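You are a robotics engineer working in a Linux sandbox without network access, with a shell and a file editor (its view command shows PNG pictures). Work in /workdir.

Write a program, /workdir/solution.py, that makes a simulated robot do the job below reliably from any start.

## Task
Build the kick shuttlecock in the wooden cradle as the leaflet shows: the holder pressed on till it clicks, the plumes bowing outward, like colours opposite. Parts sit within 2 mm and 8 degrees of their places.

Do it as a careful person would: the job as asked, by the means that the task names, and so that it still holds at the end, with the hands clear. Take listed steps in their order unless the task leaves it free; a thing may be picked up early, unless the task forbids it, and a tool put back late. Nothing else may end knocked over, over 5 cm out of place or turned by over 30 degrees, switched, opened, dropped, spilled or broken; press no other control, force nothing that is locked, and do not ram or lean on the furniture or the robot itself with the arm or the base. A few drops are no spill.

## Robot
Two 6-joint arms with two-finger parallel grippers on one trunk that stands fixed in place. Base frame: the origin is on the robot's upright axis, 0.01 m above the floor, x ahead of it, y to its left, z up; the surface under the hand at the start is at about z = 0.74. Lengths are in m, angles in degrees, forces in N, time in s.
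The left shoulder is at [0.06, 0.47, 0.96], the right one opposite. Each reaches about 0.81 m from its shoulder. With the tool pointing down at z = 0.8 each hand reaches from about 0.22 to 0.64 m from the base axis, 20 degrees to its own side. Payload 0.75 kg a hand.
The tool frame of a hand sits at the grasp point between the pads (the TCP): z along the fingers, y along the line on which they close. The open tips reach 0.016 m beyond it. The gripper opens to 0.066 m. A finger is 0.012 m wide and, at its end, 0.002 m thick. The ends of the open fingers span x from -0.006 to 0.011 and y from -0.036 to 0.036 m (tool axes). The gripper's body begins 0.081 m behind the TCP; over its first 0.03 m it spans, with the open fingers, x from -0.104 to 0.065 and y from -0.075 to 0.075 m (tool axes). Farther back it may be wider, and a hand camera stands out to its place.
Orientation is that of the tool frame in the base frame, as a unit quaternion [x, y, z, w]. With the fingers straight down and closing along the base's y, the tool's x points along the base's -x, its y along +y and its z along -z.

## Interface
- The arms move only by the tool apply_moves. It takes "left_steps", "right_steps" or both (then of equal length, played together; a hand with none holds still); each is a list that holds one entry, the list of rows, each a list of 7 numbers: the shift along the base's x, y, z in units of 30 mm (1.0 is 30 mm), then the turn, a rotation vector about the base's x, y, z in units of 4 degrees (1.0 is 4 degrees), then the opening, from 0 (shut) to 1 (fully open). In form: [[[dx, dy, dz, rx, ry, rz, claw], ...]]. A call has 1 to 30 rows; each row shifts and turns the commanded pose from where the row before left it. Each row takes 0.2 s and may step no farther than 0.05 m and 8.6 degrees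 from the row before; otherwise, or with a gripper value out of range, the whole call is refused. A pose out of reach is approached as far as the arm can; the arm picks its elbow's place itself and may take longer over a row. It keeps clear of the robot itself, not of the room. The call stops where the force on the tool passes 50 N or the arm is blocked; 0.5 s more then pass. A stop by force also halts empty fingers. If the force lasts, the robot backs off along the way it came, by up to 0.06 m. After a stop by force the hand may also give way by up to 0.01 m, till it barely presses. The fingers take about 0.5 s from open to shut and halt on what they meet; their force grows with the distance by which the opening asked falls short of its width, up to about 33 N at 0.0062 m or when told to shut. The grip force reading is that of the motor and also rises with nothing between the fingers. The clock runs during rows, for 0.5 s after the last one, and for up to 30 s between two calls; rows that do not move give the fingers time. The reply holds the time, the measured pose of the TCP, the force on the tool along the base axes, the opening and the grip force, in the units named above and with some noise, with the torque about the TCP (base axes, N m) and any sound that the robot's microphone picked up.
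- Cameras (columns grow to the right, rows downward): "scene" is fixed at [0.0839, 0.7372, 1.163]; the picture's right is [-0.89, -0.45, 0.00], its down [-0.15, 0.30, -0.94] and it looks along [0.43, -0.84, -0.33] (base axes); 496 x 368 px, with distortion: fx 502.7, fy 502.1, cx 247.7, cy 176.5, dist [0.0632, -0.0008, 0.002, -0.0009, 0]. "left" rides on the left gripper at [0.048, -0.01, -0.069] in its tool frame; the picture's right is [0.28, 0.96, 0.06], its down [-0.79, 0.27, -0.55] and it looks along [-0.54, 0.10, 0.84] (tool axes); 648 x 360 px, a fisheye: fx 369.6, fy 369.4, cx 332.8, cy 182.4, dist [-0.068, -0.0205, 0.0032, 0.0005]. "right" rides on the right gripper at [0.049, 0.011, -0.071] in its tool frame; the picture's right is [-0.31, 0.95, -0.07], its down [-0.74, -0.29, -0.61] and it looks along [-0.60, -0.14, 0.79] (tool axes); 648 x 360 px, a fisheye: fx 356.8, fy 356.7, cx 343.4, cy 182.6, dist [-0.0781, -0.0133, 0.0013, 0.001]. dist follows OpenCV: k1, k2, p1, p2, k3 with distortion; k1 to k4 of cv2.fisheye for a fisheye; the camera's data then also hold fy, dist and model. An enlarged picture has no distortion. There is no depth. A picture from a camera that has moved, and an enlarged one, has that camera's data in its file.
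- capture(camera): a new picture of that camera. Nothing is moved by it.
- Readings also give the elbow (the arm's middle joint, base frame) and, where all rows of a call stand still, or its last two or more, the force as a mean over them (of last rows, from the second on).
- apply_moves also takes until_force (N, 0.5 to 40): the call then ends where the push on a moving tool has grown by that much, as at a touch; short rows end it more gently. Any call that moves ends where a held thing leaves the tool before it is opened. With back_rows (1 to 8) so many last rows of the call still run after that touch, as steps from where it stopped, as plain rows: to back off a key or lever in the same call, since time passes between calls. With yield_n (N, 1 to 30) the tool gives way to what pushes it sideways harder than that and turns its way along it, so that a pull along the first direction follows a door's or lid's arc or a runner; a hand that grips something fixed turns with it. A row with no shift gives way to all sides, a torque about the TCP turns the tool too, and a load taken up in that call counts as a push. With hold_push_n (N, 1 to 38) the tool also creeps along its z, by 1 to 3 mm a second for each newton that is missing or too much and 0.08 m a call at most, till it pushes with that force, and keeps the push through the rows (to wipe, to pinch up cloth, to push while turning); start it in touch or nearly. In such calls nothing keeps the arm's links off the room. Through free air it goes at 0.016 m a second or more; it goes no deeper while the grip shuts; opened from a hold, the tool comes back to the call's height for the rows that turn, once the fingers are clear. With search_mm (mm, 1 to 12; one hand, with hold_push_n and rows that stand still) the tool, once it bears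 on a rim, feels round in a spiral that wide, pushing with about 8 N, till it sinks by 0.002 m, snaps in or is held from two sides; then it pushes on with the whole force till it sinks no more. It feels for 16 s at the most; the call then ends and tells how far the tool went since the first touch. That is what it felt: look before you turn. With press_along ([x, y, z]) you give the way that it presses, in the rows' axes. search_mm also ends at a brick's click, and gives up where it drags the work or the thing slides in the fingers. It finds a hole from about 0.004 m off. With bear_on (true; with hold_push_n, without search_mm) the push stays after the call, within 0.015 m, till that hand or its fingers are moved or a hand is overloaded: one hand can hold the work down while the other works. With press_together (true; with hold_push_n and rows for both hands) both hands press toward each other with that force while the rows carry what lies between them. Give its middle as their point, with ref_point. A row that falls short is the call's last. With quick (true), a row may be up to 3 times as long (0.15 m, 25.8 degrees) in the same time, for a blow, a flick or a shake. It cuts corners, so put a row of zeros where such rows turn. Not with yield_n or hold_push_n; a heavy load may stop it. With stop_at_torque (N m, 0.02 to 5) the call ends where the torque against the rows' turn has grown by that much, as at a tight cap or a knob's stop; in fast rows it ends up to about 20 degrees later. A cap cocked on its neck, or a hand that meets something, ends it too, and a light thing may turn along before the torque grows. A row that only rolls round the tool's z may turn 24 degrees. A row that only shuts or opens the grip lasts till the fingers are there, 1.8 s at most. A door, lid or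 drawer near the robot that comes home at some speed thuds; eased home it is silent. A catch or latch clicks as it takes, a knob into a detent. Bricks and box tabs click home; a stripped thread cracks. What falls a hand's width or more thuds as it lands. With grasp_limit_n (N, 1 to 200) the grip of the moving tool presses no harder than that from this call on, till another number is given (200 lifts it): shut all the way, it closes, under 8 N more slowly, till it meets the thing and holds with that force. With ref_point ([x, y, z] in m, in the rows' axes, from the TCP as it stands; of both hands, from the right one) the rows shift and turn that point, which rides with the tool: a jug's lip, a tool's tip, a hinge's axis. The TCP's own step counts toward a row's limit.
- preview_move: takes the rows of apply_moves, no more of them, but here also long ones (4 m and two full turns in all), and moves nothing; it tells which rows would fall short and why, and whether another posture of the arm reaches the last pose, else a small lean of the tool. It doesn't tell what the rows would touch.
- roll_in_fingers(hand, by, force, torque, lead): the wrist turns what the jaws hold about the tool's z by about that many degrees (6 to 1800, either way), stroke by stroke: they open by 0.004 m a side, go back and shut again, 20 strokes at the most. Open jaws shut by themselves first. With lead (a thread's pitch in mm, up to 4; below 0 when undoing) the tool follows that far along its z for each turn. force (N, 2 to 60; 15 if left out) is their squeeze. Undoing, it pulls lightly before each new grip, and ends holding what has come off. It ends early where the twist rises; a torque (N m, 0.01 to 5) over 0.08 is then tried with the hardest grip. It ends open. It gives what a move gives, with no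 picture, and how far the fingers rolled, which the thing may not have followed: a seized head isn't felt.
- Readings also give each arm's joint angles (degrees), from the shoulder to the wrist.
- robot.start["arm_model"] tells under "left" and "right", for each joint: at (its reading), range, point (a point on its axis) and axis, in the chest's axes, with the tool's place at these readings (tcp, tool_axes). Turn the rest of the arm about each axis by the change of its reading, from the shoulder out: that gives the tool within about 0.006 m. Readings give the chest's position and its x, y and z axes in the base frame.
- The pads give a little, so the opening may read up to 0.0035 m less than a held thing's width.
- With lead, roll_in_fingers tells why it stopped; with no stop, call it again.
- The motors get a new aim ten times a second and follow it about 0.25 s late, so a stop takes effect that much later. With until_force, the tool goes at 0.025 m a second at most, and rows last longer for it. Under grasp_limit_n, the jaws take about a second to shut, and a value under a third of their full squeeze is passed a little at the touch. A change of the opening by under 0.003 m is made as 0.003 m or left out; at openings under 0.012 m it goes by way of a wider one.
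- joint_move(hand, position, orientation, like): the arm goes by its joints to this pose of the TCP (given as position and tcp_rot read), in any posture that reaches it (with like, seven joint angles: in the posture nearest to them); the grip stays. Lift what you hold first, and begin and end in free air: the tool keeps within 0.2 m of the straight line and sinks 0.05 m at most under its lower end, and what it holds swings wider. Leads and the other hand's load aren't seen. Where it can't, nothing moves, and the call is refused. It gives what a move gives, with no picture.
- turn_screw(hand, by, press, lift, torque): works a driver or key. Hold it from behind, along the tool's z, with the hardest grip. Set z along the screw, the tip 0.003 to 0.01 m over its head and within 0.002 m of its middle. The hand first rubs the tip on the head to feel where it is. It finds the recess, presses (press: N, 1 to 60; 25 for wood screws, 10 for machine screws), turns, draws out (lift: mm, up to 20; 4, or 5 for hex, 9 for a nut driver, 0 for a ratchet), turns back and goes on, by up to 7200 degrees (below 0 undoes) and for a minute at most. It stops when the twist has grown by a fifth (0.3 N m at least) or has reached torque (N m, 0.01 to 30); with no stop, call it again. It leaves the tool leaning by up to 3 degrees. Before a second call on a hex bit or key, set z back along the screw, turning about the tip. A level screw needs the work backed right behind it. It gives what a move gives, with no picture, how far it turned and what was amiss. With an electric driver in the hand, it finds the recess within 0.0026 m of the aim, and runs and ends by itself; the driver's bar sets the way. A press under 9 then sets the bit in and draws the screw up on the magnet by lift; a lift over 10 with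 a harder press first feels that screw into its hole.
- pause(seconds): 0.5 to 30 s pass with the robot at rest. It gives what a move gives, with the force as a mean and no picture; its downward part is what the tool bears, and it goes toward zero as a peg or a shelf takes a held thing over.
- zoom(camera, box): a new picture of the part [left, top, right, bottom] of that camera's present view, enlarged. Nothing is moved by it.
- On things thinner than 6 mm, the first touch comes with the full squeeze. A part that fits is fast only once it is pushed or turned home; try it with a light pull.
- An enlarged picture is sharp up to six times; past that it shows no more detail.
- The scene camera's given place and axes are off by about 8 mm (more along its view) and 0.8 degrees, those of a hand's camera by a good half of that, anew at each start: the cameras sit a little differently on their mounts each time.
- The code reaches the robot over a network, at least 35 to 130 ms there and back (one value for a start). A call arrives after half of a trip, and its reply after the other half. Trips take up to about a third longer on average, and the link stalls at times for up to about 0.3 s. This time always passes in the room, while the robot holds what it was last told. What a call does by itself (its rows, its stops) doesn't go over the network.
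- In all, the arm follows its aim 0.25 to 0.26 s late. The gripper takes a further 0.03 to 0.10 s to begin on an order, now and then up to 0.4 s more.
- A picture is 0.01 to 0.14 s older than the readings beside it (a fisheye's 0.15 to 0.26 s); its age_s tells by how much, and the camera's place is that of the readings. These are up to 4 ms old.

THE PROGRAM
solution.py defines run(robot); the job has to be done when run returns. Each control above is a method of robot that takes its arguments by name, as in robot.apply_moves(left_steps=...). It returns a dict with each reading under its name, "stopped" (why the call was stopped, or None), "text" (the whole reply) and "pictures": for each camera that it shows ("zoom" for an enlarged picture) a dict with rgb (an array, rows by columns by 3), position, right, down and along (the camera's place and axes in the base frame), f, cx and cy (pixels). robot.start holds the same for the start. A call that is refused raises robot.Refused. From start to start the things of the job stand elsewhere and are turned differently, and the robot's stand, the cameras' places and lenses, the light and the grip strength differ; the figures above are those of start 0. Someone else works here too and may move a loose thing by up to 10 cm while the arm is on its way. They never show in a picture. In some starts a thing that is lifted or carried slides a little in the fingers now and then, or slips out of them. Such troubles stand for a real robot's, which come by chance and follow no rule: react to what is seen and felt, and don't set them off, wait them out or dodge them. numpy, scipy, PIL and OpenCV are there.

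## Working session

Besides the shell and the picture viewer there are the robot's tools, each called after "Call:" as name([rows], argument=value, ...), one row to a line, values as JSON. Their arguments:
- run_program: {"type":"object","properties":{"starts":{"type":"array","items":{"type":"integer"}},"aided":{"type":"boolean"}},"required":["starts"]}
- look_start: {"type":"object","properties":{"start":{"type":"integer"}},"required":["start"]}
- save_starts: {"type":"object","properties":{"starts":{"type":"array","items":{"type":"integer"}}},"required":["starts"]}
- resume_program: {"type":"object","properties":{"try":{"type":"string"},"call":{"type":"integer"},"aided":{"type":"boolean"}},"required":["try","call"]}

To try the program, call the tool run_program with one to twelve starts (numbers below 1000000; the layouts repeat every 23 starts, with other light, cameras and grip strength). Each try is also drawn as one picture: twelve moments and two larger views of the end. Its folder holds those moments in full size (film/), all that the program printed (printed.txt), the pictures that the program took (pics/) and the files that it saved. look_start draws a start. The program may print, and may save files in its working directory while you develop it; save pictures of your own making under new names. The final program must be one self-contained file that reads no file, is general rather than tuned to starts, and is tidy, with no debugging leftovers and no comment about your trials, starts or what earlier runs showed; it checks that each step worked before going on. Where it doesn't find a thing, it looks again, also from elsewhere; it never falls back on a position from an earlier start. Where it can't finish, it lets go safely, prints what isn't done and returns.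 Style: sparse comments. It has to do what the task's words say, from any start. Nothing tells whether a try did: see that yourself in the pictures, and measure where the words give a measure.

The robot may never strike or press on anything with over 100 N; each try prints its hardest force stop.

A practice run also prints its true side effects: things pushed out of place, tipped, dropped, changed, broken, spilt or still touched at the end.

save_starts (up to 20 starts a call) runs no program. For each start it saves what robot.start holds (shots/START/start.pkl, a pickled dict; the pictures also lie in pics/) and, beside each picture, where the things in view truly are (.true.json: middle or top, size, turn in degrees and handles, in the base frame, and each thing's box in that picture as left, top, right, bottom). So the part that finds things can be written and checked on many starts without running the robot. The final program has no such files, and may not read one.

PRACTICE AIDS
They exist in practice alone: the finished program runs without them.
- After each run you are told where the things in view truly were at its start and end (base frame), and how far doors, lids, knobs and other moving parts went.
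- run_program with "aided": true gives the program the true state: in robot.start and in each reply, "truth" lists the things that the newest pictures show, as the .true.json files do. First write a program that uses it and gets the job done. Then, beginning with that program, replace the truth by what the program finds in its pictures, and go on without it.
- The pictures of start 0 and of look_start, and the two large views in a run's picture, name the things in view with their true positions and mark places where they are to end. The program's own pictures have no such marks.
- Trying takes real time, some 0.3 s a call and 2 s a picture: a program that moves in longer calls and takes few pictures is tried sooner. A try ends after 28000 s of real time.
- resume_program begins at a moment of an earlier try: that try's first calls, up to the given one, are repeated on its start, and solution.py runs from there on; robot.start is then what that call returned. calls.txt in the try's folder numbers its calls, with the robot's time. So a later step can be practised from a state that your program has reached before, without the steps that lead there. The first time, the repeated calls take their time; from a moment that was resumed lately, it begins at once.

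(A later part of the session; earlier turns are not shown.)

```bash
cd /workdir; ls; wc -l src/*; cat build.sh; cat ed.py
```

```text
__pycache__
build.sh
cu.py
ed.py
exp
lib.py
mock.py
mont.py
offs.py
old
pics
plot.py
resume.txt
row.py
runs
shapefit.py
shots
solution.py
src
start0
sv
t12.py
t14.py
t15.py
t16.py
t17.py
t18.py
t19.py
t20.py
t21.py
t22.py
t23.py
t24.py
t25.py
t26.py
t27.py
t28.py
t29.py
t30.py
t31.py
t32.py
t33.py
t34.py
t35.py
t36.py
t37.py
t38.py
t39.py
t40.py
t41.py
t42.py
t43.py
t44.py
t45.py
t46.py
t47.py
t48.py
t49.py
t50.py
t51.py
t52.py
t53.py
t54.py
t55.py
t56.py
t57.py
t58.py
t6.py
tr.py
v
   171 src/a_geom.py
   369 src/b_arm.py
   117 src/c_shape.py
   190 src/d_fit.py
   118 src/dev.py
   253 src/e_find.py
    85 src/f_room.py
   186 src/g_plan.py
   569 src/h_job.py
  2058 total
#!/bin/bash
# ./build.sh [exp.py]  dev build;  ./build.sh final
if [ "$1" = final ]; then cat src/[a-z]_*.py | grep -v '# dev$' | sed -E 's/^  (.*)  # dedent$/\1/' > solution.py; else cat src/[a-z]_*.py src/dev.py $@ > solution.py; fi
python -m py_compile solution.py
def sub(f,a,b,n=1):
    f=__import__('glob').glob(f'/workdir/src/{f}*')[0];s=open(f).read(); assert a in s,(f,a); open(f,'w').write(s.replace(a,b) if n==0 else s.replace(a,b,n))
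def cut(f,a,z,b):
    f=__import__('glob').glob(f'/workdir/src/{f}*')[0];s=open(f).read(); i=s.index(a);j=s.index(z,i) if z else len(s); open(f,'w').write(s[:i]+b+s[j:])
```

```bash
cd /workdir; cat src/h_job.py | sed -n 1,520p
```

```text
# ---------------------------------------------------------------- the bench

SURVEY = np.radians([
    (15, -5, 110, -10, 70, -70), (15, 5, 110, -35, 35, -50), (15, 40, 40, 30, 115, -25), (15, 25, 75, -10, 110, -10),
    (60, 45, 40, -40, 80, -10), (50, 0, 115, 40, 40, -5), (20, 15, 90, 20, 90, 10), (15, 5, 100, 10, 100, 20),
    (15, 5, 105, 35, 45, 25), (60, 15, 80, -15, 100, 30), (35, 35, 50, 10, 60, 105), (70, 30, 60, -40, 95, 145)])
SPIN = turn('z', np.arange(0, 360, 15) * DEG)


class Bench:
    """The arms, the parts and the room round them."""

    def __init__(self, robot):
        self.arms = {side: Arm(robot, side) for side in SIDES}
        self.arms['left'].other, self.arms['right'].other = self.arms['right'], self.arms['left']
        self.cradle, self.foot, self.holder = Cradle(), Foot(), Holder()
        self.washer = Disc('steel washer', 'steel', 13.76, 2, 9)
        self.red, self.yellow = Disc('red disc', 'red', 17.65, 3, 11), Disc('yellow disc', 'yellow', 17.65, 3, 14)
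        self.plumes = [Plume(vane) for vane in ('pink', 'pink', 'green', 'green')]
        self.parts = [self.cradle, self.foot, self.holder, self.red, self.yellow, *self.plumes, self.washer]
        self.order = [self.foot, self.washer, self.red, self.yellow, self.holder, *self.plumes]
        self.decoys, self.marks, self.table, self.room = [], None, 0.745, np.zeros((0, 3))
        self.postures, self.rng = SURVEY, np.random.default_rng(0)

    def known(self):
        return [p for p in self.parts if p.T is not None] + self.decoys

    def loose(self):
        return [p for p in self.order if p.T is not None and p.seat is None and not p.hand]

    def seated(self):
        return [p for p in self.order if p.seat is not None]

    def where(self, part):
        return self.arms[part.hand].T @ part.T if part.hand else part.T

    def skin(self, part):
        return apply(self.where(part), part.shape.skin * part.scale)

    def seats(self, part):
        """What a part goes on, and its free seats there."""
        if part is self.foot:
            return self.cradle, shifted(SPIN, 12 * part.mm * UP)
        if part not in self.plumes:
            return self.foot, shifted(SPIN[::6 if part is self.holder else 1], part.level * part.mm * UP)
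        seats = pose(SOCKETS[:, :3, :3], (SOCKETS[:, :3, 3] - part.entry * UP) * part.mm)[part.vane == 'pink'::2]
        taken = [p.seat for p in self.seated() if p is not part]
        return self.holder, np.array([T for T in seats if not any(np.allclose(T, other) for other in taken)])

    def seat_of(self, part):
        """The seat in which a part sits, or None."""
        base, seats = self.seats(part)
        for seat, miss in zip(seats, between(seats, inv(base.T) @ part.T)):
            if max(norm(miss[:2]), abs(miss[2])) < 2 * MM and norm(miss[3:6 if part in self.plumes else 5]) < part.lean * DEG:
                return seat
        return None

    def displaced(self, views):
        """The parts, from the top of the stack down, that the views do not show in their seats."""
        seated, out = self.seated(), []
        doubts = {p: SEATED if p in self.plumes else FIRM / 3 for p in seated}
        fit({self.cradle: FIXED, **doubts}, showing(views, self.foot.T[:3, 3] + 0.04 * UP), 3 * MM, self.known(), 1.5 * MM)
        log('  stack', snap('stack', showing(views, self.foot.T[:3, 3] + 0.04 * UP)[::-1]))  # dev
        for part in seated[::-1]:
            log('   ', part.name, part.match, part.seen, between(part.seat, inv(self.seats(part)[0].T) @ part.T) / MD)  # dev
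            if part.belied(FAIR) or self.seat_of(part) is None:
                out.append(part)
            elif part not in self.plumes:
                break
        return out

    def survey(self):
        """Looks over the work area with both hands, each time from other places, and maps what is there."""
        views, postures = [], self.postures
        self.postures = SURVEY + self.rng.normal(0, [5, 2, 2, 6, 5, 10], SURVEY.shape) * DEG
        for arm in self.arms.values():
            self.go(arm.other, PARK)
            self.spread(arm, OPEN)
            for q in postures[self.space(arm).clearance(postures) > 0.9 * AMPLE]:
                if strain(arm.chain, q) < HOPELESS:
                    self.go(arm, q)
                    views.append(arm.zoom(np.array([0, -0.1, 1]), 0.6))
        if self.marks is None:
            self.marks = calibrate(list(self.arms.values()), views)
        for part in self.displaced(views) if self.seated() else ():
            part.seat = None
        self.recognise(views)
        colour_map.cache_clear()
        blurred_map.cache_clear()
        self.room = room_points(height_map(views, self.table, [p for p in self.parts if p.T is not None]), self.table, self.marks)
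        keep_views(self, views)  # dev

    def recognise(self, views):
        """Finds the cradle and each loose part in these views."""
        first = self.cradle.T is None
        for part in self.parts[not first:]:
            twins = [p for p in self.parts if p.name == part.name and p.seat is None]
            if part in twins[:1]:
                others = [p for p in self.known() if p not in twins]
                hints = [T for p in twins for T in (p.T, *p.aims) if T is not None]
                count = len(twins) + (2 - len(self.decoys[:2])) * (part is self.washer)
                found = part.search(views, self.table - (0.02 if part is self.cradle else 0.004), others, hints, count, first)
                for twin in twins:
                    twin.T = None
                for twin, body in zip(twins, self.washers(found) if part is self.washer else found):
                    twin.T, twin.scale = part.upright(body.T), body.scale
            if self.cradle.T is None:
                raise Trouble('the cradle is not to be seen')
            self.table = self.cradle.T[2, 3]
        if first:
            known = [p for p in self.parts if p.T is not None]
            scale = np.median([p.scale for p in known])
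            for part in self.parts:
                part.scale = scale
            for part in known:
                fit({part: freedom(part.T)}, showing(views, part.T[:3, 3]), 2 * MM, known)
            yaw = np.arctan2(self.cradle.T[1, 0], self.cradle.T[0, 0])
            self.cradle.T = self.cradle.T @ turn('z', wrap(yaw, np.pi / 2) - yaw)
            self.table = self.cradle.T[2, 3]

    def washers(self, found):
        """The washer lies beside the coloured discs; steel discs that lie beside each other belong to another kit."""
        def beside(body, others):
            return sum(norm(o.T[:3, 3] - body.T[:3, 3]) < 0.082 for o in others if o is not body and o.T is not None)

        steel = [b for b in found if b.match > SURE] + self.decoys
        merit = {b: b.match - GOOD + beside(b, (self.red, self.yellow)) / 5 - beside(b, steel) / 2 for b in found}
        best = [b for b in sorted(found, key=merit.get) if merit[b] > 0 and b.match > 0.5][-1:]
        self.decoys = [b for b in steel if b not in best]
        return best

    def space(self, arm, part=None, beside=None, opening=None):
        """The room of an arm as things stand or, given a part, for pinching that; beside stands for the other arm."""
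        points, load = [self.room], None
        for body in self.known():
            if body is not part and body.hand == arm.side:
                load = apply(body.T, thinned(body.shape.skin * body.scale, 5 * MM))
            elif body is not part:
                points.append(self.skin(body))
        if beside is not None or not part:
            points.append(arm_points(arm.other, arm.other.q) if beside is None else beside)
        narrow = round(part.opening - STROKE if part else arm.gap, 3)
        wide = max(opening or narrow + STROKE * bool(part), narrow)
        return Space(arm, self.table, np.concatenate(points), hand_shape(wide, wide - narrow), load)

    def cramped(self, arm, opening=None):
        return self.space(arm, opening=opening).clearance(arm.q[None])[0] < AMPLE / 2

    def go(self, arm, q):
        if np.isnan(q).any():
            raise Trouble(f'a pose is out of the {arm.side} arm\'s reach')
        if np.abs(q - arm.q).max() > 2 * DEG:
            for stop in self.space(arm).path(q):
                arm.swing(stop)

    def spread(self, arm, opening):
        if opening > arm.opening and self.cramped(arm, opening):
            self.go(arm, PARK)
        arm.grip(opening)

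    def watch(self, part, point, rival, poses, nearest):
        """Puts the free hand's camera where it sees a held part at the first of these tool poses, clear of all of them."""
        arm = self.arms[part.hand]
        postures = [q for q in (arm.q, *arm.chain.ik(np.array(poses))) if not np.isnan(q).any()]
        screens = [Body(hand_shape(round(arm.gap, 3)), poses[0])] + [p for p in self.plumes if p.seat is not None]
        heights = np.linspace(0, 1, 12) ** 2 * 2 * part.shape.middle[2] / MM
        marks = np.r_[apply(poses[0] @ part.T, [part.axis_at(h)[:3, 3] for h in heights]), point + square(12, 0) * MM]
        room = cKDTree(self.room)

        def hides(eye):
            hidden = room.query(np.linspace(marks, eye, 40), distance_upper_bound=4 * MM)[0].min(0) < 1
            for body in screens:
                local = apply(inv(body.T), np.r_[marks, [eye]]) / body.scale
                hidden |= body.shape.crossed(local[:-1], local[-1], 2.5 * MM).any(1)
            return hidden

        self.spread(arm.other, OPEN)
        space = self.space(arm.other, beside=np.concatenate([arm_points(arm, q) for q in postures]))
        self.go(arm.other, space.viewpoint(point, rival, hides, nearest))


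# ---------------------------------------------------------------- handling the parts

HOVER = 0.024


class Lost(Trouble):
    def __init__(self, part):
        super().__init__(f'the {part.name} is not where it was expected')


class Handler(Bench):
    def prospects(self, part, seats):
        """For each arm and grasp, the cost of getting the part from there into one of the seats."""
        G, awkward = grasps(part).held, grasps(part).held_cost
        handover = handover_cost(part, G, G)
        best = direct = {arm: awkward + self.seating(arm, part, seats[:, None] @ G).min(0) for arm in self.arms.values()}
        for _ in range(3):
            best = {arm: np.minimum(direct[arm], awkward + (handover + best[arm.other]).min(1)) for arm in direct}
        log('  direct', np.array([d.min() for d in direct.values()]))  # dev
        return best

    def seating(self, arm, part, poses, beside=None):
        """The cost of putting a part in, for each tool pose at which it would be in its seat."""
        return self.space(arm, part, beside).cost(shifted(poses, part.rest * part.mm * UP), HOVER + (part.entry - part.rest) * part.mm)

    def best_pick(self, part, prospects):
        """The cost, arm, grasp and opening of the best way to pick a part up."""
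        best, skin = (HOPELESS, None, None, None), thinned(part.shape.skin * part.scale, 8 * MM)
        for askew in part.skews:
            for arm, onward in prospects.items():
                if onward.min() + abs(askew) / 8 < best[0]:
                    g = grasps(part, askew) if askew else grasps(part)
                    cost = g.first_cost + (onward - g.held_cost)[g.becomes]
                    able, space = cost < best[0], self.space(arm, part, opening=g.opening)
                    if able.any():
                        cost[able] += space.cost(part.T @ g.first[able], 0.04, 0.022)
                        able = cost < best[0]
                        cost[able] += space.shove(apply(part.T, skin), apply(part.T @ g.swing[able], skin)) / (3 * MM)
                    if cost.min() < best[0]:
                        best = cost.min(), arm, g.first[cost.argmin()], g.opening
        return best

    def look_at(self, arm, body):
        return arm.look(apply(self.where(body), body.shape.middle), body.shape.radius + 12 * MM)

    def close_on(self, arm, part, grasp):
        """From a little way off, brings the open fingers round a part by sight and shuts them."""
        body = Body(part.shape, self.where(part), part.scale)
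        others = [p for p in self.known() if p is not part]
        tips = np.concatenate(hand_shape(arm.opening).pieces)
        for spread, reach, back, within in ((NEAR, 5, 16, 1.5), (FIRM, 2, 5, 1), (FIRM, 2, 0, 0.6), (FIRM, 2, 0, 0.8)):
            view = self.look_at(arm, body)
            fit({body: spread}, [view], reach * MM, others, 0.01 * MM)
            log('  close', part.name, body.match, round(body.seen), between(self.where(part), body.T) / MD, snap('close', [view]))  # dev
            if body.belied(FAIR if spread is NEAR else FAINT):
                raise Lost(part)
            goal = backed(body.T @ grasp, back * MM)
            goal = shifted(goal, max(self.table + 0.2 * MM - apply(goal, tips)[:, 2].min(), 0) * UP)
            arm.settle(goal, PINCH, within * MM, 5)
        part.T, part.hand = inv(arm.T) @ body.T, arm.side
        part.T = part.pinched()
        arm.grip(0, part.squeeze)

    def refit(self, part, views, reach, wobble, starts, stack=()):
        """Fits a part and the stack to the views; where the part matches badly, it is tried from other starts too."""
        doubts = {part: HELD if part.hand else SEATED, **{p: FIXED if p is self.cradle else FIRM for p in stack}}
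        first, best, choice = {p: p.T for p in doubts}, -1, None
        for k, T in enumerate([part.T, *starts]):
            for p in doubts:
                p.T = T if p is part else first[p]
            fit(doubts, views, (10 + k % 2 * 10) * MM if k else reach, self.known(), wobble)
            if part.merit > best:
                best, choice = part.merit + 0.05, {p: (p.T, p.match, p.seen) for p in doubts}
            if choice[part][1] > SURE - k / 300:
                break
        for p in doubts:
            p.T, p.match, p.seen = choice[p]
        log('  refit', part.name, part.match, round(part.seen), k, np.array([p.match for p in stack]), np.ravel([v.shift / MM for v in views]).round(1), snap(part.name, views, doubts if k else None, wobble))  # dev

    def check_hold(self, part, watched=False):
        """Finds how a part lies in the fingers, from more sides while that is not clear."""
        arm, expected = self.arms[part.hand], part.T
        views = [self.look_at(a, part) for a in (arm, arm.other)[:1 + watched]]
        while part.fills(arm.gap):
            self.refit(part, views, 5 * MM, np.array([0.01, 1.5, 1.5])[:len(views)] * MM, part.slips((1, 30, 120)[len(views) - 1]))
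            log('  hold', arm.gap / MM, between(expected, part.T) / MD, 'pinch', part.pivot / MM)  # dev
            if part.merit > (GOOD, 0.47, FAINT)[len(views) - 1] and part.match > FAIR:
                return
            if len(views) == 3:
                break
            part.T = expected
            self.watch(part, self.skin(part).mean(0), views[-1].T[:3, 3], [arm.T], 0.14)
            views.append(self.look_at(arm.other, part))
        raise Lost(part)

    def pick(self, part, cost, arm, grasp, opening):
        if cost >= HOPELESS:
            raise Trouble(f'no hand can take the {part.name} to its place')
        log('pick', part.name, arm.side, cost, opening, apply(grasp, PINCH) / MM, (part.T @ grasp)[:3, 2], arm.chain.ik(part.T @ grasp) / DEG)  # dev
        self.go(arm.other, PARK)
        self.spread(arm, opening)
        self.go(arm, arm.chain.ik(short_of(part.T @ grasp)))
        self.close_on(arm, part, grasp)
        arm.glide(shifted(arm.T, 0.035 * UP))
        self.check_hold(part)

    def takings(self, part, onward):
        """The cost of each grasp for the other hand while this one holds the part."""
        G, hand = grasps(part).held, hand_shape(part.opening)
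        cost = onward + handover_cost(part, inv(part.T)[None], G)[0]
        likely, rest = np.split(np.argsort(cost), [120])
        cost[rest], relative = np.inf, part.T @ G[likely]
        cost[likely] += tightness(np.minimum(*(hand_clearance(T, hand, hand.points) for T in (relative, inv(relative)))))
        return cost

    def meeting(self, part, grasp):
        """A posture for the holding arm in which the other can take the part with this grasp."""
        giver = self.arms[part.hand]
        places = self.rng.uniform((0.3, -0.2, 0.1), (0.5, 0.2, 0.3), (8000, 3)) + self.table * UP
        given = pose(Rotation.random(8000, self.rng).as_matrix(), places)
        q, p = (arm.chain.ik(np.array([T, backed(T, 0.05)])) for arm, T in ((giver, given), (giver.other, given @ part.T @ grasp)))
        cost = strain(giver.chain, q).max(0) + strain(giver.other.chain, p).max(0) + 3 * (places[:, 2] - self.table)
        cost += np.exp((0.32 - places[:, 0]) / 0.04) + np.exp(2 - norm(places - self.cradle.T[:3, 3] - 0.1 * UP) / 0.05)
        for k in np.argsort(cost)[:np.sum(cost < HOPELESS)][:150]:
            if self.space(giver, beside=arm_points(giver.other, p[0, k], False)).clearance(q[:, k]).min() > 0.9 * AMPLE:
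                if self.space(giver.other, part, arm_points(giver, q[0, k], False)).clearance(p[:, k]).min() > 0.9 * AMPLE:
                    log('handover', cost[k], q[0, k] / DEG, p[0, k] / DEG, places[k], apply(grasp, PINCH) / MM)  # dev
                    return q[0, k]
        raise Trouble(f'there is no room to hand the {part.name} over')

    def hand_over(self, part, grasp):
        """Passes a part to the other hand, unless that sees it lie otherwise than was planned for."""
        giver, posture = self.arms[part.hand], self.meeting(part, grasp)
        taker, planned = giver.other, part.T @ grasp
        self.go(taker, PARK)
        taker.grip(part.opening)
        self.go(giver, posture)
        self.go(taker, taker.chain.ik(backed(giver.T @ planned, 0.05)))
        self.check_hold(part, True)
        change = between(planned, part.T @ grasp)
        if norm(change[:3]) < 12 * MM and norm(change[3:]) < 10 * DEG:
            self.go(taker, taker.chain.ik(backed(giver.T @ planned, 0.05)))
            self.close_on(taker, part, grasp)
            giver.grip(part.opening)
            giver.glide(backed(giver.T, 0.045))
            self.check_hold(part, True)

    def regrasp(self, part, seats, prospects):
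        """Hands a part to and fro until it can go into one of the seats; gives that seat's number."""
        for _ in range(6):
            arm = self.arms[part.hand]
            direct = self.seating(arm, part, seats @ inv(part.T))
            taken = self.takings(part, prospects[arm.other])
            log('  direct or taken', direct.min(), taken.min())  # dev
            if direct.min() < min(taken.min() + 0.5, HOPELESS):
                return direct.argmin()
            if taken.min() < HOPELESS:
                self.hand_over(part, grasps(part).held[taken.argmin()])
        raise Trouble(f'no grasp gets the {part.name} into its place')

    def put_down(self, part):
        """Lays a held part on a free spot of the table, as flat as the grasp allows."""
        arm = self.arms[part.hand]
        self.go(arm.other, PARK)
        space = self.space(arm, part)
        spots = box(np.arange(0.35, 0.6, 0.03), np.arange(-0.3, 0.31, 0.03), [self.table])
        spots = spots[abs(norm((spots - arm.chain.shoulder)[:, :2]) - 0.48) < 0.14]
        room = np.minimum(cKDTree(space.points[:, :2]).query(spots[:, :2])[0], part.shape.radius + 0.04)
        spot, heading, lean = grid(np.argsort(-room)[:6], np.arange(0, 360, 20) * DEG, np.arange(-50, 51, 10) * DEG)
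        T = pose(p=spots[spot]) @ turn('z', heading) @ turn('y', np.pi + lean) @ pose(p=-apply(part.T, part.shape.middle))
        solid = np.r_[apply(part.T, part.shape.skin * part.scale), space.corners]
        height = self.table + 1.5 * MM - apply(T, solid)[..., 2].min(1)
        T = shifted(T, np.outer(height, UP))
        cost = space.cost(T, 0.04) + 300 * (height - height.min()) + 60 * (room.max() - room[spot])
        log('put down', part.name, cost.min(), T[cost.argmin(), :3, 2:].T.ravel(), height[cost.argmin()], room.max())  # dev
        if cost.min() > HOPELESS:
            raise Trouble(f'there is no room to put the {part.name} down')
        self.go(arm, arm.chain.ik(shifted(T[cost.argmin()], 0.04 * UP)))
        arm.settle(T[cost.argmin()], PINCH, 2 * MM, 3)
        part.T, part.hand = self.where(part), None
        arm.grip(part.opening + STROKE)
        arm.glide(short_of(arm.T))

    def free_hands(self, keep):
        """Gets the hands clear of things; a part that is still held is looked at anew if keep is set, else put down."""
        held = {self.arms[p.hand]: p for p in self.parts if p.hand}
        for arm in sorted(self.arms.values(), key=held.__contains__):
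            if arm in held and not held[arm].fills(arm.gap):
                part = held.pop(arm)
                part.T = part.hand = None
            if arm not in held and not arm.opening:
                arm.grip(round(max(arm.gap, 3 * MM) + STROKE, 3))
            if self.cramped(arm):
                arm.glide(shifted(arm.T, 0.03 * UP) if arm in held else short_of(arm.T))
        for arm, part in held.items():
            if keep:
                self.check_hold(part)
            else:
                self.put_down(part)


# ---------------------------------------------------------------- the job

PATIENCE = 10


class Job(Handler):
    def due(self):
        """The like parts of the first step that is not done."""
        rest = [p for p in self.order if p.seat is None]
        return [p for p in rest if p.name == rest[0].name]

    def measure(self, part, base, seat, reach, earlier=()):
        """Fits a part and the stack to a picture from each hand; gives its offset from the seat, and the pictures."""
        middle = (self.where(part)[:3, 3] + apply(base.T, seat[:3, 3])) / 2 + min(part.shape.middle[2], 0.04) * UP
        views = [arm.look(middle, min(part.shape.radius + 0.03, 0.075)) for arm in self.arms.values()]
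        stack = [self.cradle] + [p for p in self.seated() if p in (self.foot, self.yellow, self.holder)]
        self.refit(part, [*earlier, *views], reach, 1.5 * MM, part.slips(20) if part.hand else part.aims, stack)
        if part.match < FAIR or part.hand and not part.fills(self.arms[part.hand].gap):
            raise Lost(part)
        if base.belied(FAINT):
            raise Lost(base)
        miss = between(seat, inv(base.T) @ self.where(part))
        log('    off', miss / MD, *([self.arms[part.hand].wrench[:3], part.pivot / MM] if part.hand else []))  # dev
        return miss, {view.side: view for view in views}

    def insert(self, part, base, seat):
        """Brings a held part down to where it is let go or pressed, while the other hand watches."""
        arm, entry, rest = self.arms[part.hand], part.entry * part.mm, part.rest * part.mm
        mouth = apply(base.T, seat[:3, 3] + entry * UP)

        def goal(height):
            return base.T @ shifted(seat, height * UP) @ inv(part.T)

        def new_view(rival, earlier=()):
            self.watch(part, mouth, rival, [goal(entry), goal(rest), backed(goal(rest), 0.045), goal(entry + HOVER)], 0.085)
            return self.measure(part, base, seat, 5 * MM, earlier)[1][arm.other.side]

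        def step(height, within, tries, earlier=()):
            target = goal(height)
            if height < entry:
                target = shifted(arm.T, apply(target, part.T[:3, 3]) - self.where(part)[:3, 3])
            elif self.seating(arm, part, goal(0), arm_points(arm.other, arm.other.q)) > 2 * planned + 4:
                raise Trouble(f'the {part.name} has turned in the fingers')
            arm.settle(target, part.T[:3, 3], np.array(within) * MM, tries)
            return self.measure(part, base, seat, 1.5 * MM, earlier)

        def lined_up(side):
            miss = step(rest if rest > entry else entry + 2.5 * MM, (0.45, 0.45, 1), 6, [side])[0]
            return norm(miss[:2]) < 0.6 * MM and miss[2] < entry + 4 * MM

        def enters():
            for _ in range(2):
                miss = step(entry - 4 * MM, (1, 1, 1.5), 1)[0]
                if miss[2] < entry - min(entry / 5, 2 * MM) and norm(miss[:2]) < 2.2 * MM:
                    return True
                if norm(miss[:2]) > 1.5 * MM:
                    break
            return norm(miss[:2]) < 0.8 * MM and part is self.holder

        planned = self.seating(arm, part, goal(0))
        hover = shifted(goal(entry + HOVER), base.T[:3, :2] @ (2.5 * seat[:2, 3]))
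        self.go(arm.other, PARK)
        self.go(arm, arm.chain.ik(hover))
        new_view(apply(goal(entry), arm.mount[:3, 3]))
        log('insert', part.name, arm.side, planned, arm.q / DEG, arm.other.q / DEG)  # dev
        for _ in range(4):
            side = step(entry + 8 * MM, (2, 2, 3), 4)[1][arm.other.side]
            new_view(side.T[:3, 3], [side])
            if any(lined_up(side) for _ in range(4)) and (rest > entry or enters()):
                break
        else:
            raise Trouble(f'the {part.name} does not go in')
        if part in self.plumes:
            arm.glide(shifted(arm.T, apply(goal(0), part.T[:3, 3]) - self.where(part)[:3, 3]))

    def release(self, part, base, seat):
        """Lets go of a part and draws back; the holder is first pressed till it clicks, the foot if it lies on the ring."""
        arm, point = self.arms[part.hand], part.T[:3, 3]

        def height():
            part.T = part.aims[0]
            return self.measure(part, base, seat, 3 * MM)[0][2]

        part.T, part.hand = self.where(part), None
        for force in (16, 24, 32, 40) if part is self.holder else ():
            if 'snap' not in arm.heard:
                arm.press(point, force)
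        arm.grip(part.opening)
        for force in (22, 32) if part is self.foot else ():
            if height() < 1.2 * MM:
                break
            arm.grip(0)
            arm.press(point, force)
            arm.grip(part.opening)
        arm.glide(backed(arm.T, 0.045))
        height()

    def in_the_way(self):
        """The loose parts that lie where the shuttlecock is built."""
        return [p for p in self.loose() if norm(self.skin(p)[:, :2] - self.cradle.T[:2, 3]).min() < 21 * p.mm]

    def set_aside(self, part):
        self.pick(part, *self.best_pick(part, {arm: grasps(part).held_cost for arm in self.arms.values()}))
        self.put_down(part)
        self.survey()

    def mount(self, choices):
        """Puts one of these like parts in its place; the far socket is filled before the near one."""
        base, seats = self.seats(choices[0])
        seats = seats[seats[:, 0, 3] > seats[:, 0, 3].max() - MM]
        part = max(choices, key=lambda p: bool(p.hand))
        prospects = self.prospects(part, base.T @ seats)
        if not part.hand:
            choices = [p for p in choices if p in self.in_the_way()] or choices
            picks = {p: self.best_pick(p, prospects) for p in choices if p.T is not None}
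            if not picks:
                raise Trouble(f'the {part.name} is not to be seen')
            part = min(picks, key=lambda p: picks[p][0])
            self.pick(part, *picks[part])
        seat = seats[self.regrasp(part, base.T @ seats, prospects)]
        checkpoint(self, 'held ' + part.name)  # dev
        part.aims, self.arms[part.hand].heard = base.T @ seat @ pose(rot(np.radians(part.wobbles))), ''
        self.insert(part, base, seat)
        self.release(part, base, seat)
        if self.seat_of(part) is None:
            raise Trouble(f'the {part.name} is not in its place')

    def tick_off(self):
        """Notes which of the parts that are due have been seen in their seats."""
        for part in set(self.due()) & set(self.loose()):
            if part not in self.plumes:
                yaw = angle_about(part.T[:3, 2], part.T[:3, 0], self.cradle.T[:3, 0])
                part.T = part.T @ turn('z', yaw if part.shape.round else yaw - wrap(yaw, np.pi / 2))
            part.seat = self.seat_of(part)
            checkpoint(self, 'done ' + part.name) if part.seat is not None else 0  # dev
```

```bash
cd /workdir; sed -n 520,570p src/h_job.py; cat src/b_arm.py
```

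```text
    def build(self, keep):
        """Takes stock, goes through the leaflet's steps from the first that is not done, and takes stock again."""
        self.free_hands(keep)
        if not any(p.hand for p in self.parts):
            if not DEV.pop('known', False):  # dev
              self.survey()  # dedent
            self.tick_off()
            for part in self.order:
                if part in self.in_the_way() and part not in self.due():
                    self.set_aside(part)
        if self.due():
            while self.due():
                self.mount(self.due())
                self.tick_off()
            self.survey()
            self.tick_off()
        for part in self.due():
            raise Trouble(f'the {part.name} has not stayed in its place')

    def withdraw(self):
        self.free_hands(False)
        for arm in self.arms.values():
            self.go(arm, PARK)
            arm.grip(OPEN)


def run(robot):
    job, failures = Job(robot), Counter()
    job = dev_job(robot)  # dev

    def works(action, *arguments):
        try:
            action(*arguments)
        except (Trouble, robot.Refused, ValueError) as trouble:
            print('Trouble:', trouble)
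            log('TROUBLE', trouble, where_raised())  # dev
            for arm in job.arms.values():
                arm.failures.append(arm.T)
            return False
        return True

    while not works(job.build, failures[len(job.seated())] % 3 > 0):
        failures[len(job.seated())] += 1
        if max(failures.values()) == PATIENCE:
            break
    if not any(works(job.withdraw) for _ in range(4)):
        print('Not done: the hands are not clear.')
    missing = [p.name for p in job.order if p.seat is None]
    print('Not done: ' + ', '.join(missing) if missing else 'The shuttlecock is built.')


# ---------------------------------------------------------------- arms and their cameras

OPEN = 0.066
MOVE_NOISE = np.repeat([0.33 * MM, 0.15 * DEG], 3)
STIFFNESS = np.array([200, 235, 290, 43, 56, 10])
# Bend of each joint for each metre that the upper arm and forearm reach out, and for a level hand.
SAG = np.array([(0, 0, 0), (2.5, 2.1, 0.31), (0, 1.45, 0.1), (0, 0, 0.55), (0, 0, 0.42), (0, 0, 0)]) * DEG


class View:
    """An undistorted picture; T is the camera's pose (x right, y down, z along the view)."""

    def __init__(self, picture, arm, q):
        self.rgb, self.f = picture['rgb'], picture['f']
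        self.centre = np.array([picture['cx'], picture['cy']])
        self.size = np.array(self.rgb.shape[1::-1])
        self.shift = np.zeros(3)
        self.number = new_picture()  # dev
        self.side = arm.side
        self.joints = {arm.side: q, arm.other.side: arm.other.q}
        self.gaps = {a.side: a.gap for a in (arm, arm.other)}
        self.locate(arm)

    def locate(self, arm):
        self.tools = {a.side: a.chain.fk(self.joints[a.side]) for a in (arm, arm.other)}
        self.T, self.white = self.tools[arm.side] @ arm.mount, arm.white

    @property
    @lru_cache(8)
    def image(self):
        return cv2.GaussianBlur(self.rgb / np.float32(self.white), (0, 0), 0.6)

    @cached_property
    def clear(self):
        """1 where the picture shows the room, 0 where a hand is in the way."""
        uv = np.transpose(grid(*(np.arange(3.5, n, 8) for n in self.size)))
        hidden = self.behind_hands(self.T[:3, 3] + self.ray(uv)).reshape(len(np.arange(3.5, self.size[0], 8)), -1).T
        return cv2.resize(cv2.erode(np.uint8(~hidden), None), tuple(self.size))

    def project(self, points):
        local = (np.asarray(points) - self.T[:3, 3] - self.shift) @ self.T[:3, :3]
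        return self.f * local[..., :2] / np.maximum(local[..., 2:], 1e-4) + self.centre

    def ray(self, uv):
        xy = (np.asarray(uv) - self.centre) / self.f
        return unit(np.concatenate([xy, np.ones_like(xy[..., :1])], axis=-1)) @ self.T[:3, :3].T

    def behind_hands(self, points):
        hidden = np.zeros(len(points), bool)
        for side, T in self.tools.items():
            crossed = hand_shape(self.gaps[side]).crossed(apply(inv(T), points), apply(inv(T), self.T[:3, 3]), 0.6 * MM)
            hidden |= crossed[:, :FINGER_PIECES if side == self.side else None].any(1)
        return hidden


class Arm:
    """One arm: its calibration, its last readings and the pose it was last told."""

    def __init__(self, robot, side):
        self.robot, self.side, self.other = robot, side, None
        self.nominal = Chain(robot.start, side)
        self.lens = robot.start['pictures'][side]
        self.given_mount = inv(self.nominal.tool) @ self.picture_pose(self.lens)
        self.correct(np.zeros(18))
        self.white = np.full(3, 210.0)
        self.opening, self.heard, self.failures = OPEN, '', []
        self.read(robot.start)
        self.anchor(0)

    def correct(self, error):
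        """Sets the errors of the joints' zeros, of the arm's base and of the camera's mount."""
        self.error = error
        self.chain = Chain(self.robot.start, self.side, error[:6], error[6:12])
        self.mount = nudged(self.given_mount, error[12:])

    @staticmethod
    def picture_pose(picture):
        axes = np.transpose([picture['right'], picture['down'], picture['along']])
        return pose(rot(rotvec(axes)), picture['position'])

    def read(self, reply):
        T = pose(Rotation.from_quat(reply[self.side + '_tcp_rot']).as_matrix(), reply[self.side + '_position'])
        q = np.radians(reply[self.side + '_joint angles'])[Chain.USED]
        weight = np.repeat([20.0, 1.0], 3)
        J = self.nominal.jacobian(q) * weight[:, None]
        self.q = q + np.linalg.solve(J.T @ J + np.eye(6), J.T @ (weight * between(self.nominal.fk(q), T)))
        self.gap = reply[self.side + '_finger_gap']
        self.wrench = np.r_[reply[self.side + '_contact_force'], reply[self.side + '_torque']]

    @property
    def T(self):
        return self.chain.fk(self.q)

    def sag(self, q):
        """How far the arm's own weight bends each joint."""
        shoulder, elbow, wrist = self.nominal.links(q)
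        levers = SAG @ [elbow - shoulder, wrist - elbow, self.nominal.fk(q)[:3, 2]]
        return dot(np.cross(UP, levers), self.nominal.jacobian(q)[3:].T)

    def slack(self, q):
        """Half of each joint's dead band, which grows with its load."""
        out = norm((self.nominal.links(q)[2] - self.nominal.shoulder)[:2])
        return np.array([0.28, 0.25 + 1.7 * out ** 2, 0.42, 0.12, 0.09, 0.26]) * DEG

    @property
    def aim(self):
        return self.nominal.refine(self.command, self.q)

    @property
    def lead(self):
        """How far each joint's aim is ahead of it."""
        return self.aim + self.sag(self.q) - self.q

    def anchor(self, lead):
        """Works out the commanded pose, which the robot does not tell."""
        self.command = self.nominal.fk(self.q - self.sag(self.q) + lead)
        self.forget_bands()

    def forget_bands(self):
        slack = self.slack(self.q)
        self.band = np.outer([-1, 1], slack)
        self.doubt = np.kron(np.ones((2, 2)), np.eye(6) * (0.1 * DEG) ** 2) + np.kron(2 * np.eye(2) - 1, np.diag(slack / 5) ** 2)

    def play(self, poses, **options):
        """Sends the commanded pose through these poses, one row each."""
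        before, aim, command = self.q, self.aim, self.command
        for first in range(0, len(poses), 30):
            rows, told = [], self.command
            for T in poses[first:first + 30]:
                step = between(told, T)
                step = np.r_[step[:3].round(4), (step[3:] / DEG).round(1) * DEG]
                told = nudged(told, step)
                rows.append(np.r_[step[:3] / 0.03, step[3:] / (4 * DEG), self.opening / OPEN].tolist())
            reply = self.robot.apply_moves(**{self.side + '_steps': [rows]}, **options)
            self.read(reply)
            self.command, self.heard = told, self.heard + str(reply.get('heard') or '')
            note(reply, self)  # dev
            if reply['stopped'] or 'out of reach' in reply['text'] or np.abs(self.lead).max() > 12 * DEG:
                self.anchor(-self.wrench @ self.nominal.jacobian(self.q) / STIFFNESS * [0.5, 1, 1, 0, 0, 0])
                raise Trouble(f'the {self.side} arm was stopped: {reply["stopped"] or "out of reach"}')
        record(self, before, aim, len(poses))  # dev
        self.learn_bands(self.q - before, self.aim - aim, norm(between(command, self.command)[3:]) > 0.05 * DEG)

    def learn_bands(self, moved, told, turned):
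        """Kalman step: a joint that has just moved rests at the edge of its dead band."""
        if np.abs(moved).max() > 20 * DEG:
            self.forget_bands()
        noise = inv(self.nominal.jacobian(self.q)) * MOVE_NOISE
        drift = turned * 2 * noise[:, 3:] @ noise[:, 3:].T + np.eye(6) * (0.01 * DEG + 0.005 * norm(moved)) ** 2
        self.doubt = self.doubt + np.kron(np.ones((2, 2)), drift)
        lead, way = self.lead, np.sign(moved) * (np.abs(moved) > 0.09 * DEG) * (moved * told > 0)
        side, joint = np.nonzero([(way < 0) | (way == 0) & (lead < self.band[0]), (way > 0) | (way == 0) & (lead > self.band[1])])
        k = 6 * side + joint
        spread = self.doubt[np.ix_(k, k)] + noise[joint, :3] @ noise[joint, :3].T + np.eye(len(k)) * (0.04 * DEG) ** 2
        gain = self.doubt[:, k] @ inv(spread)
        widest = 1.5 * self.slack(self.q) + np.array([0.3, 0.3, 0.4, 1, 0.5, 1]) * DEG
        self.band = np.clip(self.band + (gain @ (lead[joint] - self.band[side, joint])).reshape(2, 6), -widest, widest)
        self.doubt = self.doubt - gain @ self.doubt[k]

    def swing(self, goal):
        """Goes straight to these joint positions."""
        start = self.q
        aim = goal - self.sag(goal) + np.clip((goal - start) / DEG, -1, 1) * self.slack(goal)
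        fine = self.nominal.fk(np.linspace(self.aim, aim, 200))
        steps = between(fine[:-1], fine[1:])
        length = np.r_[0, np.cumsum(np.maximum(norm(steps[:, :3]) / 0.028, norm(steps[:, 3:]) / (4.5 * DEG)))]
        marks = np.linspace(0, length[-1], int(length[-1]) + 2)[1:-1]
        self.play(list(fine[np.searchsorted(length, marks)]) + [fine[-1]] * 3)
        usual = np.where(np.abs(goal - start) > 3 * DEG, np.sign(goal - start) * self.slack(goal), self.lead)
        if norm(self.nominal.jacobian(self.q) @ (usual - self.lead) * np.repeat([1, 0.25], 3)) > 8 * MM:
            log('  anchored', self.side, (usual - self.lead) / DEG)  # dev
            self.anchor(usual)

    def glide(self, goal):
        """A straight move in which each joint is told to lead by its dead band."""
        step = between(self.T, goal)
        count = int(max(norm(step[:3]) / (4 * MM), norm(step[3:]) / (2 * DEG))) + 1
        path = [self.q]
        for T in nudged(self.T, np.outer(np.r_[1:count + 1, count] / count, step)):
            path.append(self.chain.refine(T, path[-1]))
        if np.abs(np.diff(path, axis=0)).max() > 20 * DEG:
            raise Trouble(f'a straight way is out of the {self.side} arm\'s reach')
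        need = path[-1] - self.q
        lead = np.select([need < -0.1 * DEG, need > 0.1 * DEG], self.band, self.lead)
        self.play([self.nominal.fk(q - self.sag(q) + lead) for q in path])
        log('  glide off', self.side, step[:3] / MM, between(goal, self.T)[:3] / MM) if norm(between(goal, self.T)[:3]) > 7 * MM else 0  # dev

    def creep(self, point, miss, within):
        """A small move of a point of the tool: the pure shift with the least expected error."""
        rng = np.random.default_rng(0)
        J = self.chain.jacobian(self.q)
        effect = J[:3] - skew(self.T[:3, :3] @ point) @ J[3:]
        told = inv(self.nominal.jacobian(self.aim))[:, :3]
        luck = rng.multivariate_normal(np.zeros(12), self.doubt, 16, check_valid='ignore').reshape(-1, 2, 6)
        luck += rng.normal(0, MOVE_NOISE[:3], (16, 1, 3)) @ told.T
        room = self.band - self.lead + np.r_[luck, -luck]
        best = np.zeros((1, 3))
        for spread in np.geomspace(norm(miss) + 4 * MM, 0.15 * MM, 5):
            shifts = np.r_[best, np.resize(best, (600, 3)) + rng.normal(0, spread, (600, 3))].round(4)
            shifts = shifts[norm(shifts) > 0.6 * MM]
            change = (shifts @ told.T)[:, None]
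            errors = ((change - np.clip(change, room[:, 0], room[:, 1])) @ effect.T - miss) / within
            cost = np.sum(errors.var(1) + 4 * errors.mean(1) ** 2, axis=1)
            best = shifts[np.argsort(cost)[:20]]
        self.play([shifted(self.command, best[0])] * 2)

    def settle(self, goal, point, within, tries):
        """Brings a point of the tool to where the goal pose has it; within is the tolerance on each axis."""
        for _ in range(tries):
            miss = apply(goal, point) - apply(self.T, point)
            if norm(miss) > 9 * MM or norm(between(self.T, goal)[3:]) > 2.5 * DEG:
                self.glide(goal)
            elif norm(miss / within) > 1:
                self.creep(point, miss, within)
            else:
                break

    def grip(self, opening, force=200):
        if abs(opening - self.opening) > MM or not opening:
            self.opening = opening
            self.play([self.command] * 3, grasp_limit_n=force)

    def press(self, point, force):
        """Pushes down at a point of the tool by winding up the soft joints."""
        J = self.chain.jacobian(self.q)
        bend = (J[:3] - skew(self.T[:3, :3] @ point) @ J[3:]).T @ (-force * UP) / STIFFNESS
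        poses = list(self.nominal.fk(np.linspace(self.aim, self.aim + bend, int(force / 2) + 2)))
        bands = self.band, self.doubt
        self.play(poses + poses[-1:] * 2)
        log('  pressed', force, self.wrench[:3], self.T[:3, 3] / MM)  # dev
        self.play(poses[:0:-2] + poses[:1] * 2)
        self.band, self.doubt = bands

    def zoom(self, direction, half_angle):
        """Enlarged picture round a direction given in the camera's axes."""
        lens = self.lens
        theta = np.arccos(unit(direction)[2])
        radius = theta * (1 + np.polyval(np.r_[lens['dist'][::-1], 0], theta ** 2))
        middle = unit(direction[:2]) * radius * lens['f'] + [lens['cx'], lens['cy']]
        size = lens['rgb'].shape[1::-1]
        half = max(half_angle * lens['f'], 30)
        middle = np.clip(middle, 0, size)
        box = np.r_[np.clip(middle - half, 0, size), np.clip(middle + half, 0, size)]
        picture = self.robot.zoom(camera=self.side, box=[int(round(x)) for x in box])['pictures']['zoom']
        return View(picture, self, self.nominal.refine(self.picture_pose(picture) @ inv(self.given_mount), self.q))

    def look(self, point, radius):
        local = apply(inv(self.T @ self.mount), point)
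        return self.zoom(local, np.arctan(radius / norm(local)))


# ---------------------------------------------------------------- self-calibration

def skew(v):
    return np.cross(np.eye(3), v[..., None, :])


def nearest_point(origins, rays):
    across = np.eye(3) - rays[:, :, None] * rays[:, None, :]
    return np.linalg.solve(across.sum(0) + 1e-9 * np.eye(3), np.einsum('nij,nj->i', across, origins))


def feature_tracks(views):
    """Lists of (view number, pixel) that show one and the same point of the room."""
    sift, matcher = cv2.SIFT_create(1500, contrastThreshold=0.02), cv2.BFMatcher()
    greys = [cv2.cvtColor(v.rgb, cv2.COLOR_RGB2GRAY) for v in views]
    features = []
    for view, grey in zip(views, greys):
        brightest = np.percentile([g for v, g in zip(views, greys) if v.side == view.side], 80, axis=0)
        room = cv2.erode(np.uint8(brightest > 0.55 * np.median(brightest)), np.ones((15, 15)))
        keys, codes = sift.detectAndCompute(grey, room)
        keep = [i for i, k in enumerate(keys) if k.size < 12]
        codes = codes[keep]
        features.append((np.array([keys[i].pt for i in keep]) - 0.25, np.sqrt(codes / codes.sum(1, keepdims=True))))
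    parent = {}

    def root(node):
        while parent.setdefault(node, node) != node:
            node = parent[node]
        return node

    for i, (uv_i, codes_i) in enumerate(features):
        for j, (uv_j, codes_j) in enumerate(features[:i]):
            pairs = np.array([(a.queryIdx, a.trainIdx) for a, b in matcher.knnMatch(codes_i, codes_j, k=2)
                              if a.distance < 0.75 * b.distance])
            if len(pairs) < 16:
                continue
            a = (uv_i[pairs[:, 0]] - views[i].centre) / views[i].f
            b = (uv_j[pairs[:, 1]] - views[j].centre) / views[j].f
            _, good = cv2.findEssentialMat(a, b, np.eye(3), cv2.RANSAC, 0.999, 1 / views[i].f)
            if good is not None and good.sum() >= 14:
                for m, n in pairs[good.ravel() > 0]:
                    parent[root((i, m))] = root((j, n))
    tracks = {}
    for node in list(parent):
        tracks.setdefault(root(node), []).append((node[0], features[node[0]][0][node[1]]))
    return [t for t in tracks.values() if len({i for i, _ in t}) == len(t) >= 3]


def camera_poses(arms, views):
    """Where the arms' models put the views, and how that changes with the arms' errors."""
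    model, slope = np.zeros((len(views), 4, 4)), np.zeros((len(views), 6, 2, 18))
    for k, arm in enumerate(arms):
        own = [i for i, v in enumerate(views) if v.side == arm.side]
        q, error = np.array([views[i].joints[arm.side] for i in own]), arm.error
        model[own] = arm.chain.fk(q) @ arm.mount
        for j, step in enumerate(1e-6 * np.eye(18)):
            arm.correct(error + step)
            slope[own, :, k, j] = between(model[own], arm.chain.fk(q) @ arm.mount) / 1e-6
        arm.correct(error)
    return model, slope.reshape(-1, 36)


def calibrate(arms, views):
    """Bundle adjustment for the arms' errors; gives the points of the room that it used."""
    points, seen = [], []
    for track in feature_tracks(views):
        origins = np.array([views[i].T[:3, 3] for i, _ in track])
        rays = np.array([views[i].ray(uv) for i, uv in track])
        point = nearest_point(origins, rays)
        if dot(unit(point - origins), rays).min() > np.cos(0.12) and 0.1 < norm(point - origins).min() < 1.2:
            seen += [(i, len(points), *((uv - views[i].centre) / views[i].f)) for i, uv in track]
            points.append(point)
    if len(points) < 60:
        raise Trouble('too few features in the pictures to calibrate the arms')
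    points, seen = np.array(points), np.array(seen)
    cam, pt, xy = seen[:, 0].astype(int), seen[:, 1].astype(int), seen[:, 2:]
    gain = np.array([v.f for v in views])[cam] / 0.3
    poses, n = np.array([v.T for v in views]), len(views)
    tie = np.tile(np.repeat([1 / (0.35 * MM), 1 / (0.045 * DEG)], 3), n)
    prior = np.tile(1 / np.repeat([0.8 * DEG, 2.5 * DEG, 3 * MM, 0.25 * DEG, 4 * MM, 0.4 * DEG], 3), 2)
    for step in range(30):
        R, offset = poses[cam, :3, :3], points[pt] - poses[cam, :3, 3]
        local = np.einsum('nji,nj->ni', R, offset)
        miss = (local[:, :2] / local[:, 2:] - xy) * gain[:, None]
        weight = 1 / np.hypot(1, norm(miss) / max(1.5, 60 * 0.75 ** step))
        P = np.concatenate([np.tile(np.eye(2), (len(cam), 1, 1)), -(local[:, :2] / local[:, 2:])[..., None]], axis=2)
        P = P @ np.swapaxes(R, 1, 2) * (gain * weight / local[:, 2])[:, None, None]
        columns = np.c_[36 + 6 * cam[:, None] + np.arange(6), 36 + 6 * n + 3 * pt[:, None] + np.arange(3)]
        J = sparse.csr_matrix((np.concatenate([-P, P @ skew(offset), P], axis=2).ravel(),
                               (np.repeat(np.arange(2 * len(cam)), 9), np.repeat(columns, 2, axis=0).ravel())))
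        model, slope = camera_poses(arms, views)
        K = np.diag(np.r_[prior, tie])
        K[36:, :36] = -tie[:, None] * slope
        off = np.r_[prior * np.ravel([arm.error for arm in arms]), tie * between(model, poses).ravel()]
        H = J.T @ J + sparse.block_diag([K.T @ K, sparse.identity(points.size) * 10])
        change = -spsolve(H.tocsc(), J.T @ (miss * weight[:, None]).ravel() + np.r_[K.T @ off, np.zeros(points.size)])
        for arm, part in zip(arms, change[:36].reshape(2, 18)):
            arm.correct(arm.error + part)
        poses = nudged(poses, change[36:36 + 6 * n].reshape(n, 6))
        points = points + change[36 + 6 * n:].reshape(-1, 3)
    for arm in arms:
        own = [v for v in views if v.side == arm.side]
        pixels = np.concatenate([cv2.blur(v.rgb, (4, 4))[::4, ::4].reshape(-1, 3) for v in own]).astype(float)
        paleness = pixels[:, :2].mean(1) + pixels.min(1)
        arm.white = np.median(pixels[paleness >= np.percentile(paleness, 96)], axis=0)
        for view in own:
            view.locate(arm)
        log(arm.side, arm.error / np.repeat([DEG, DEG, MM, DEG, MM, DEG], 3), arm.white)  # dev
    log('calib', len(points), np.median(norm(miss)), off[36:].reshape(-1, 6).std(0))  # dev
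    for view, T in zip(views, poses):
        view.T = T
    if np.median(norm(miss)) > 2:
        for arm in arms:
            arm.correct(np.zeros(18))
        raise Trouble('the calibration of the arms does not fit the pictures')
    return points[np.bincount(pt, norm(miss) < 2) >= 3]
```

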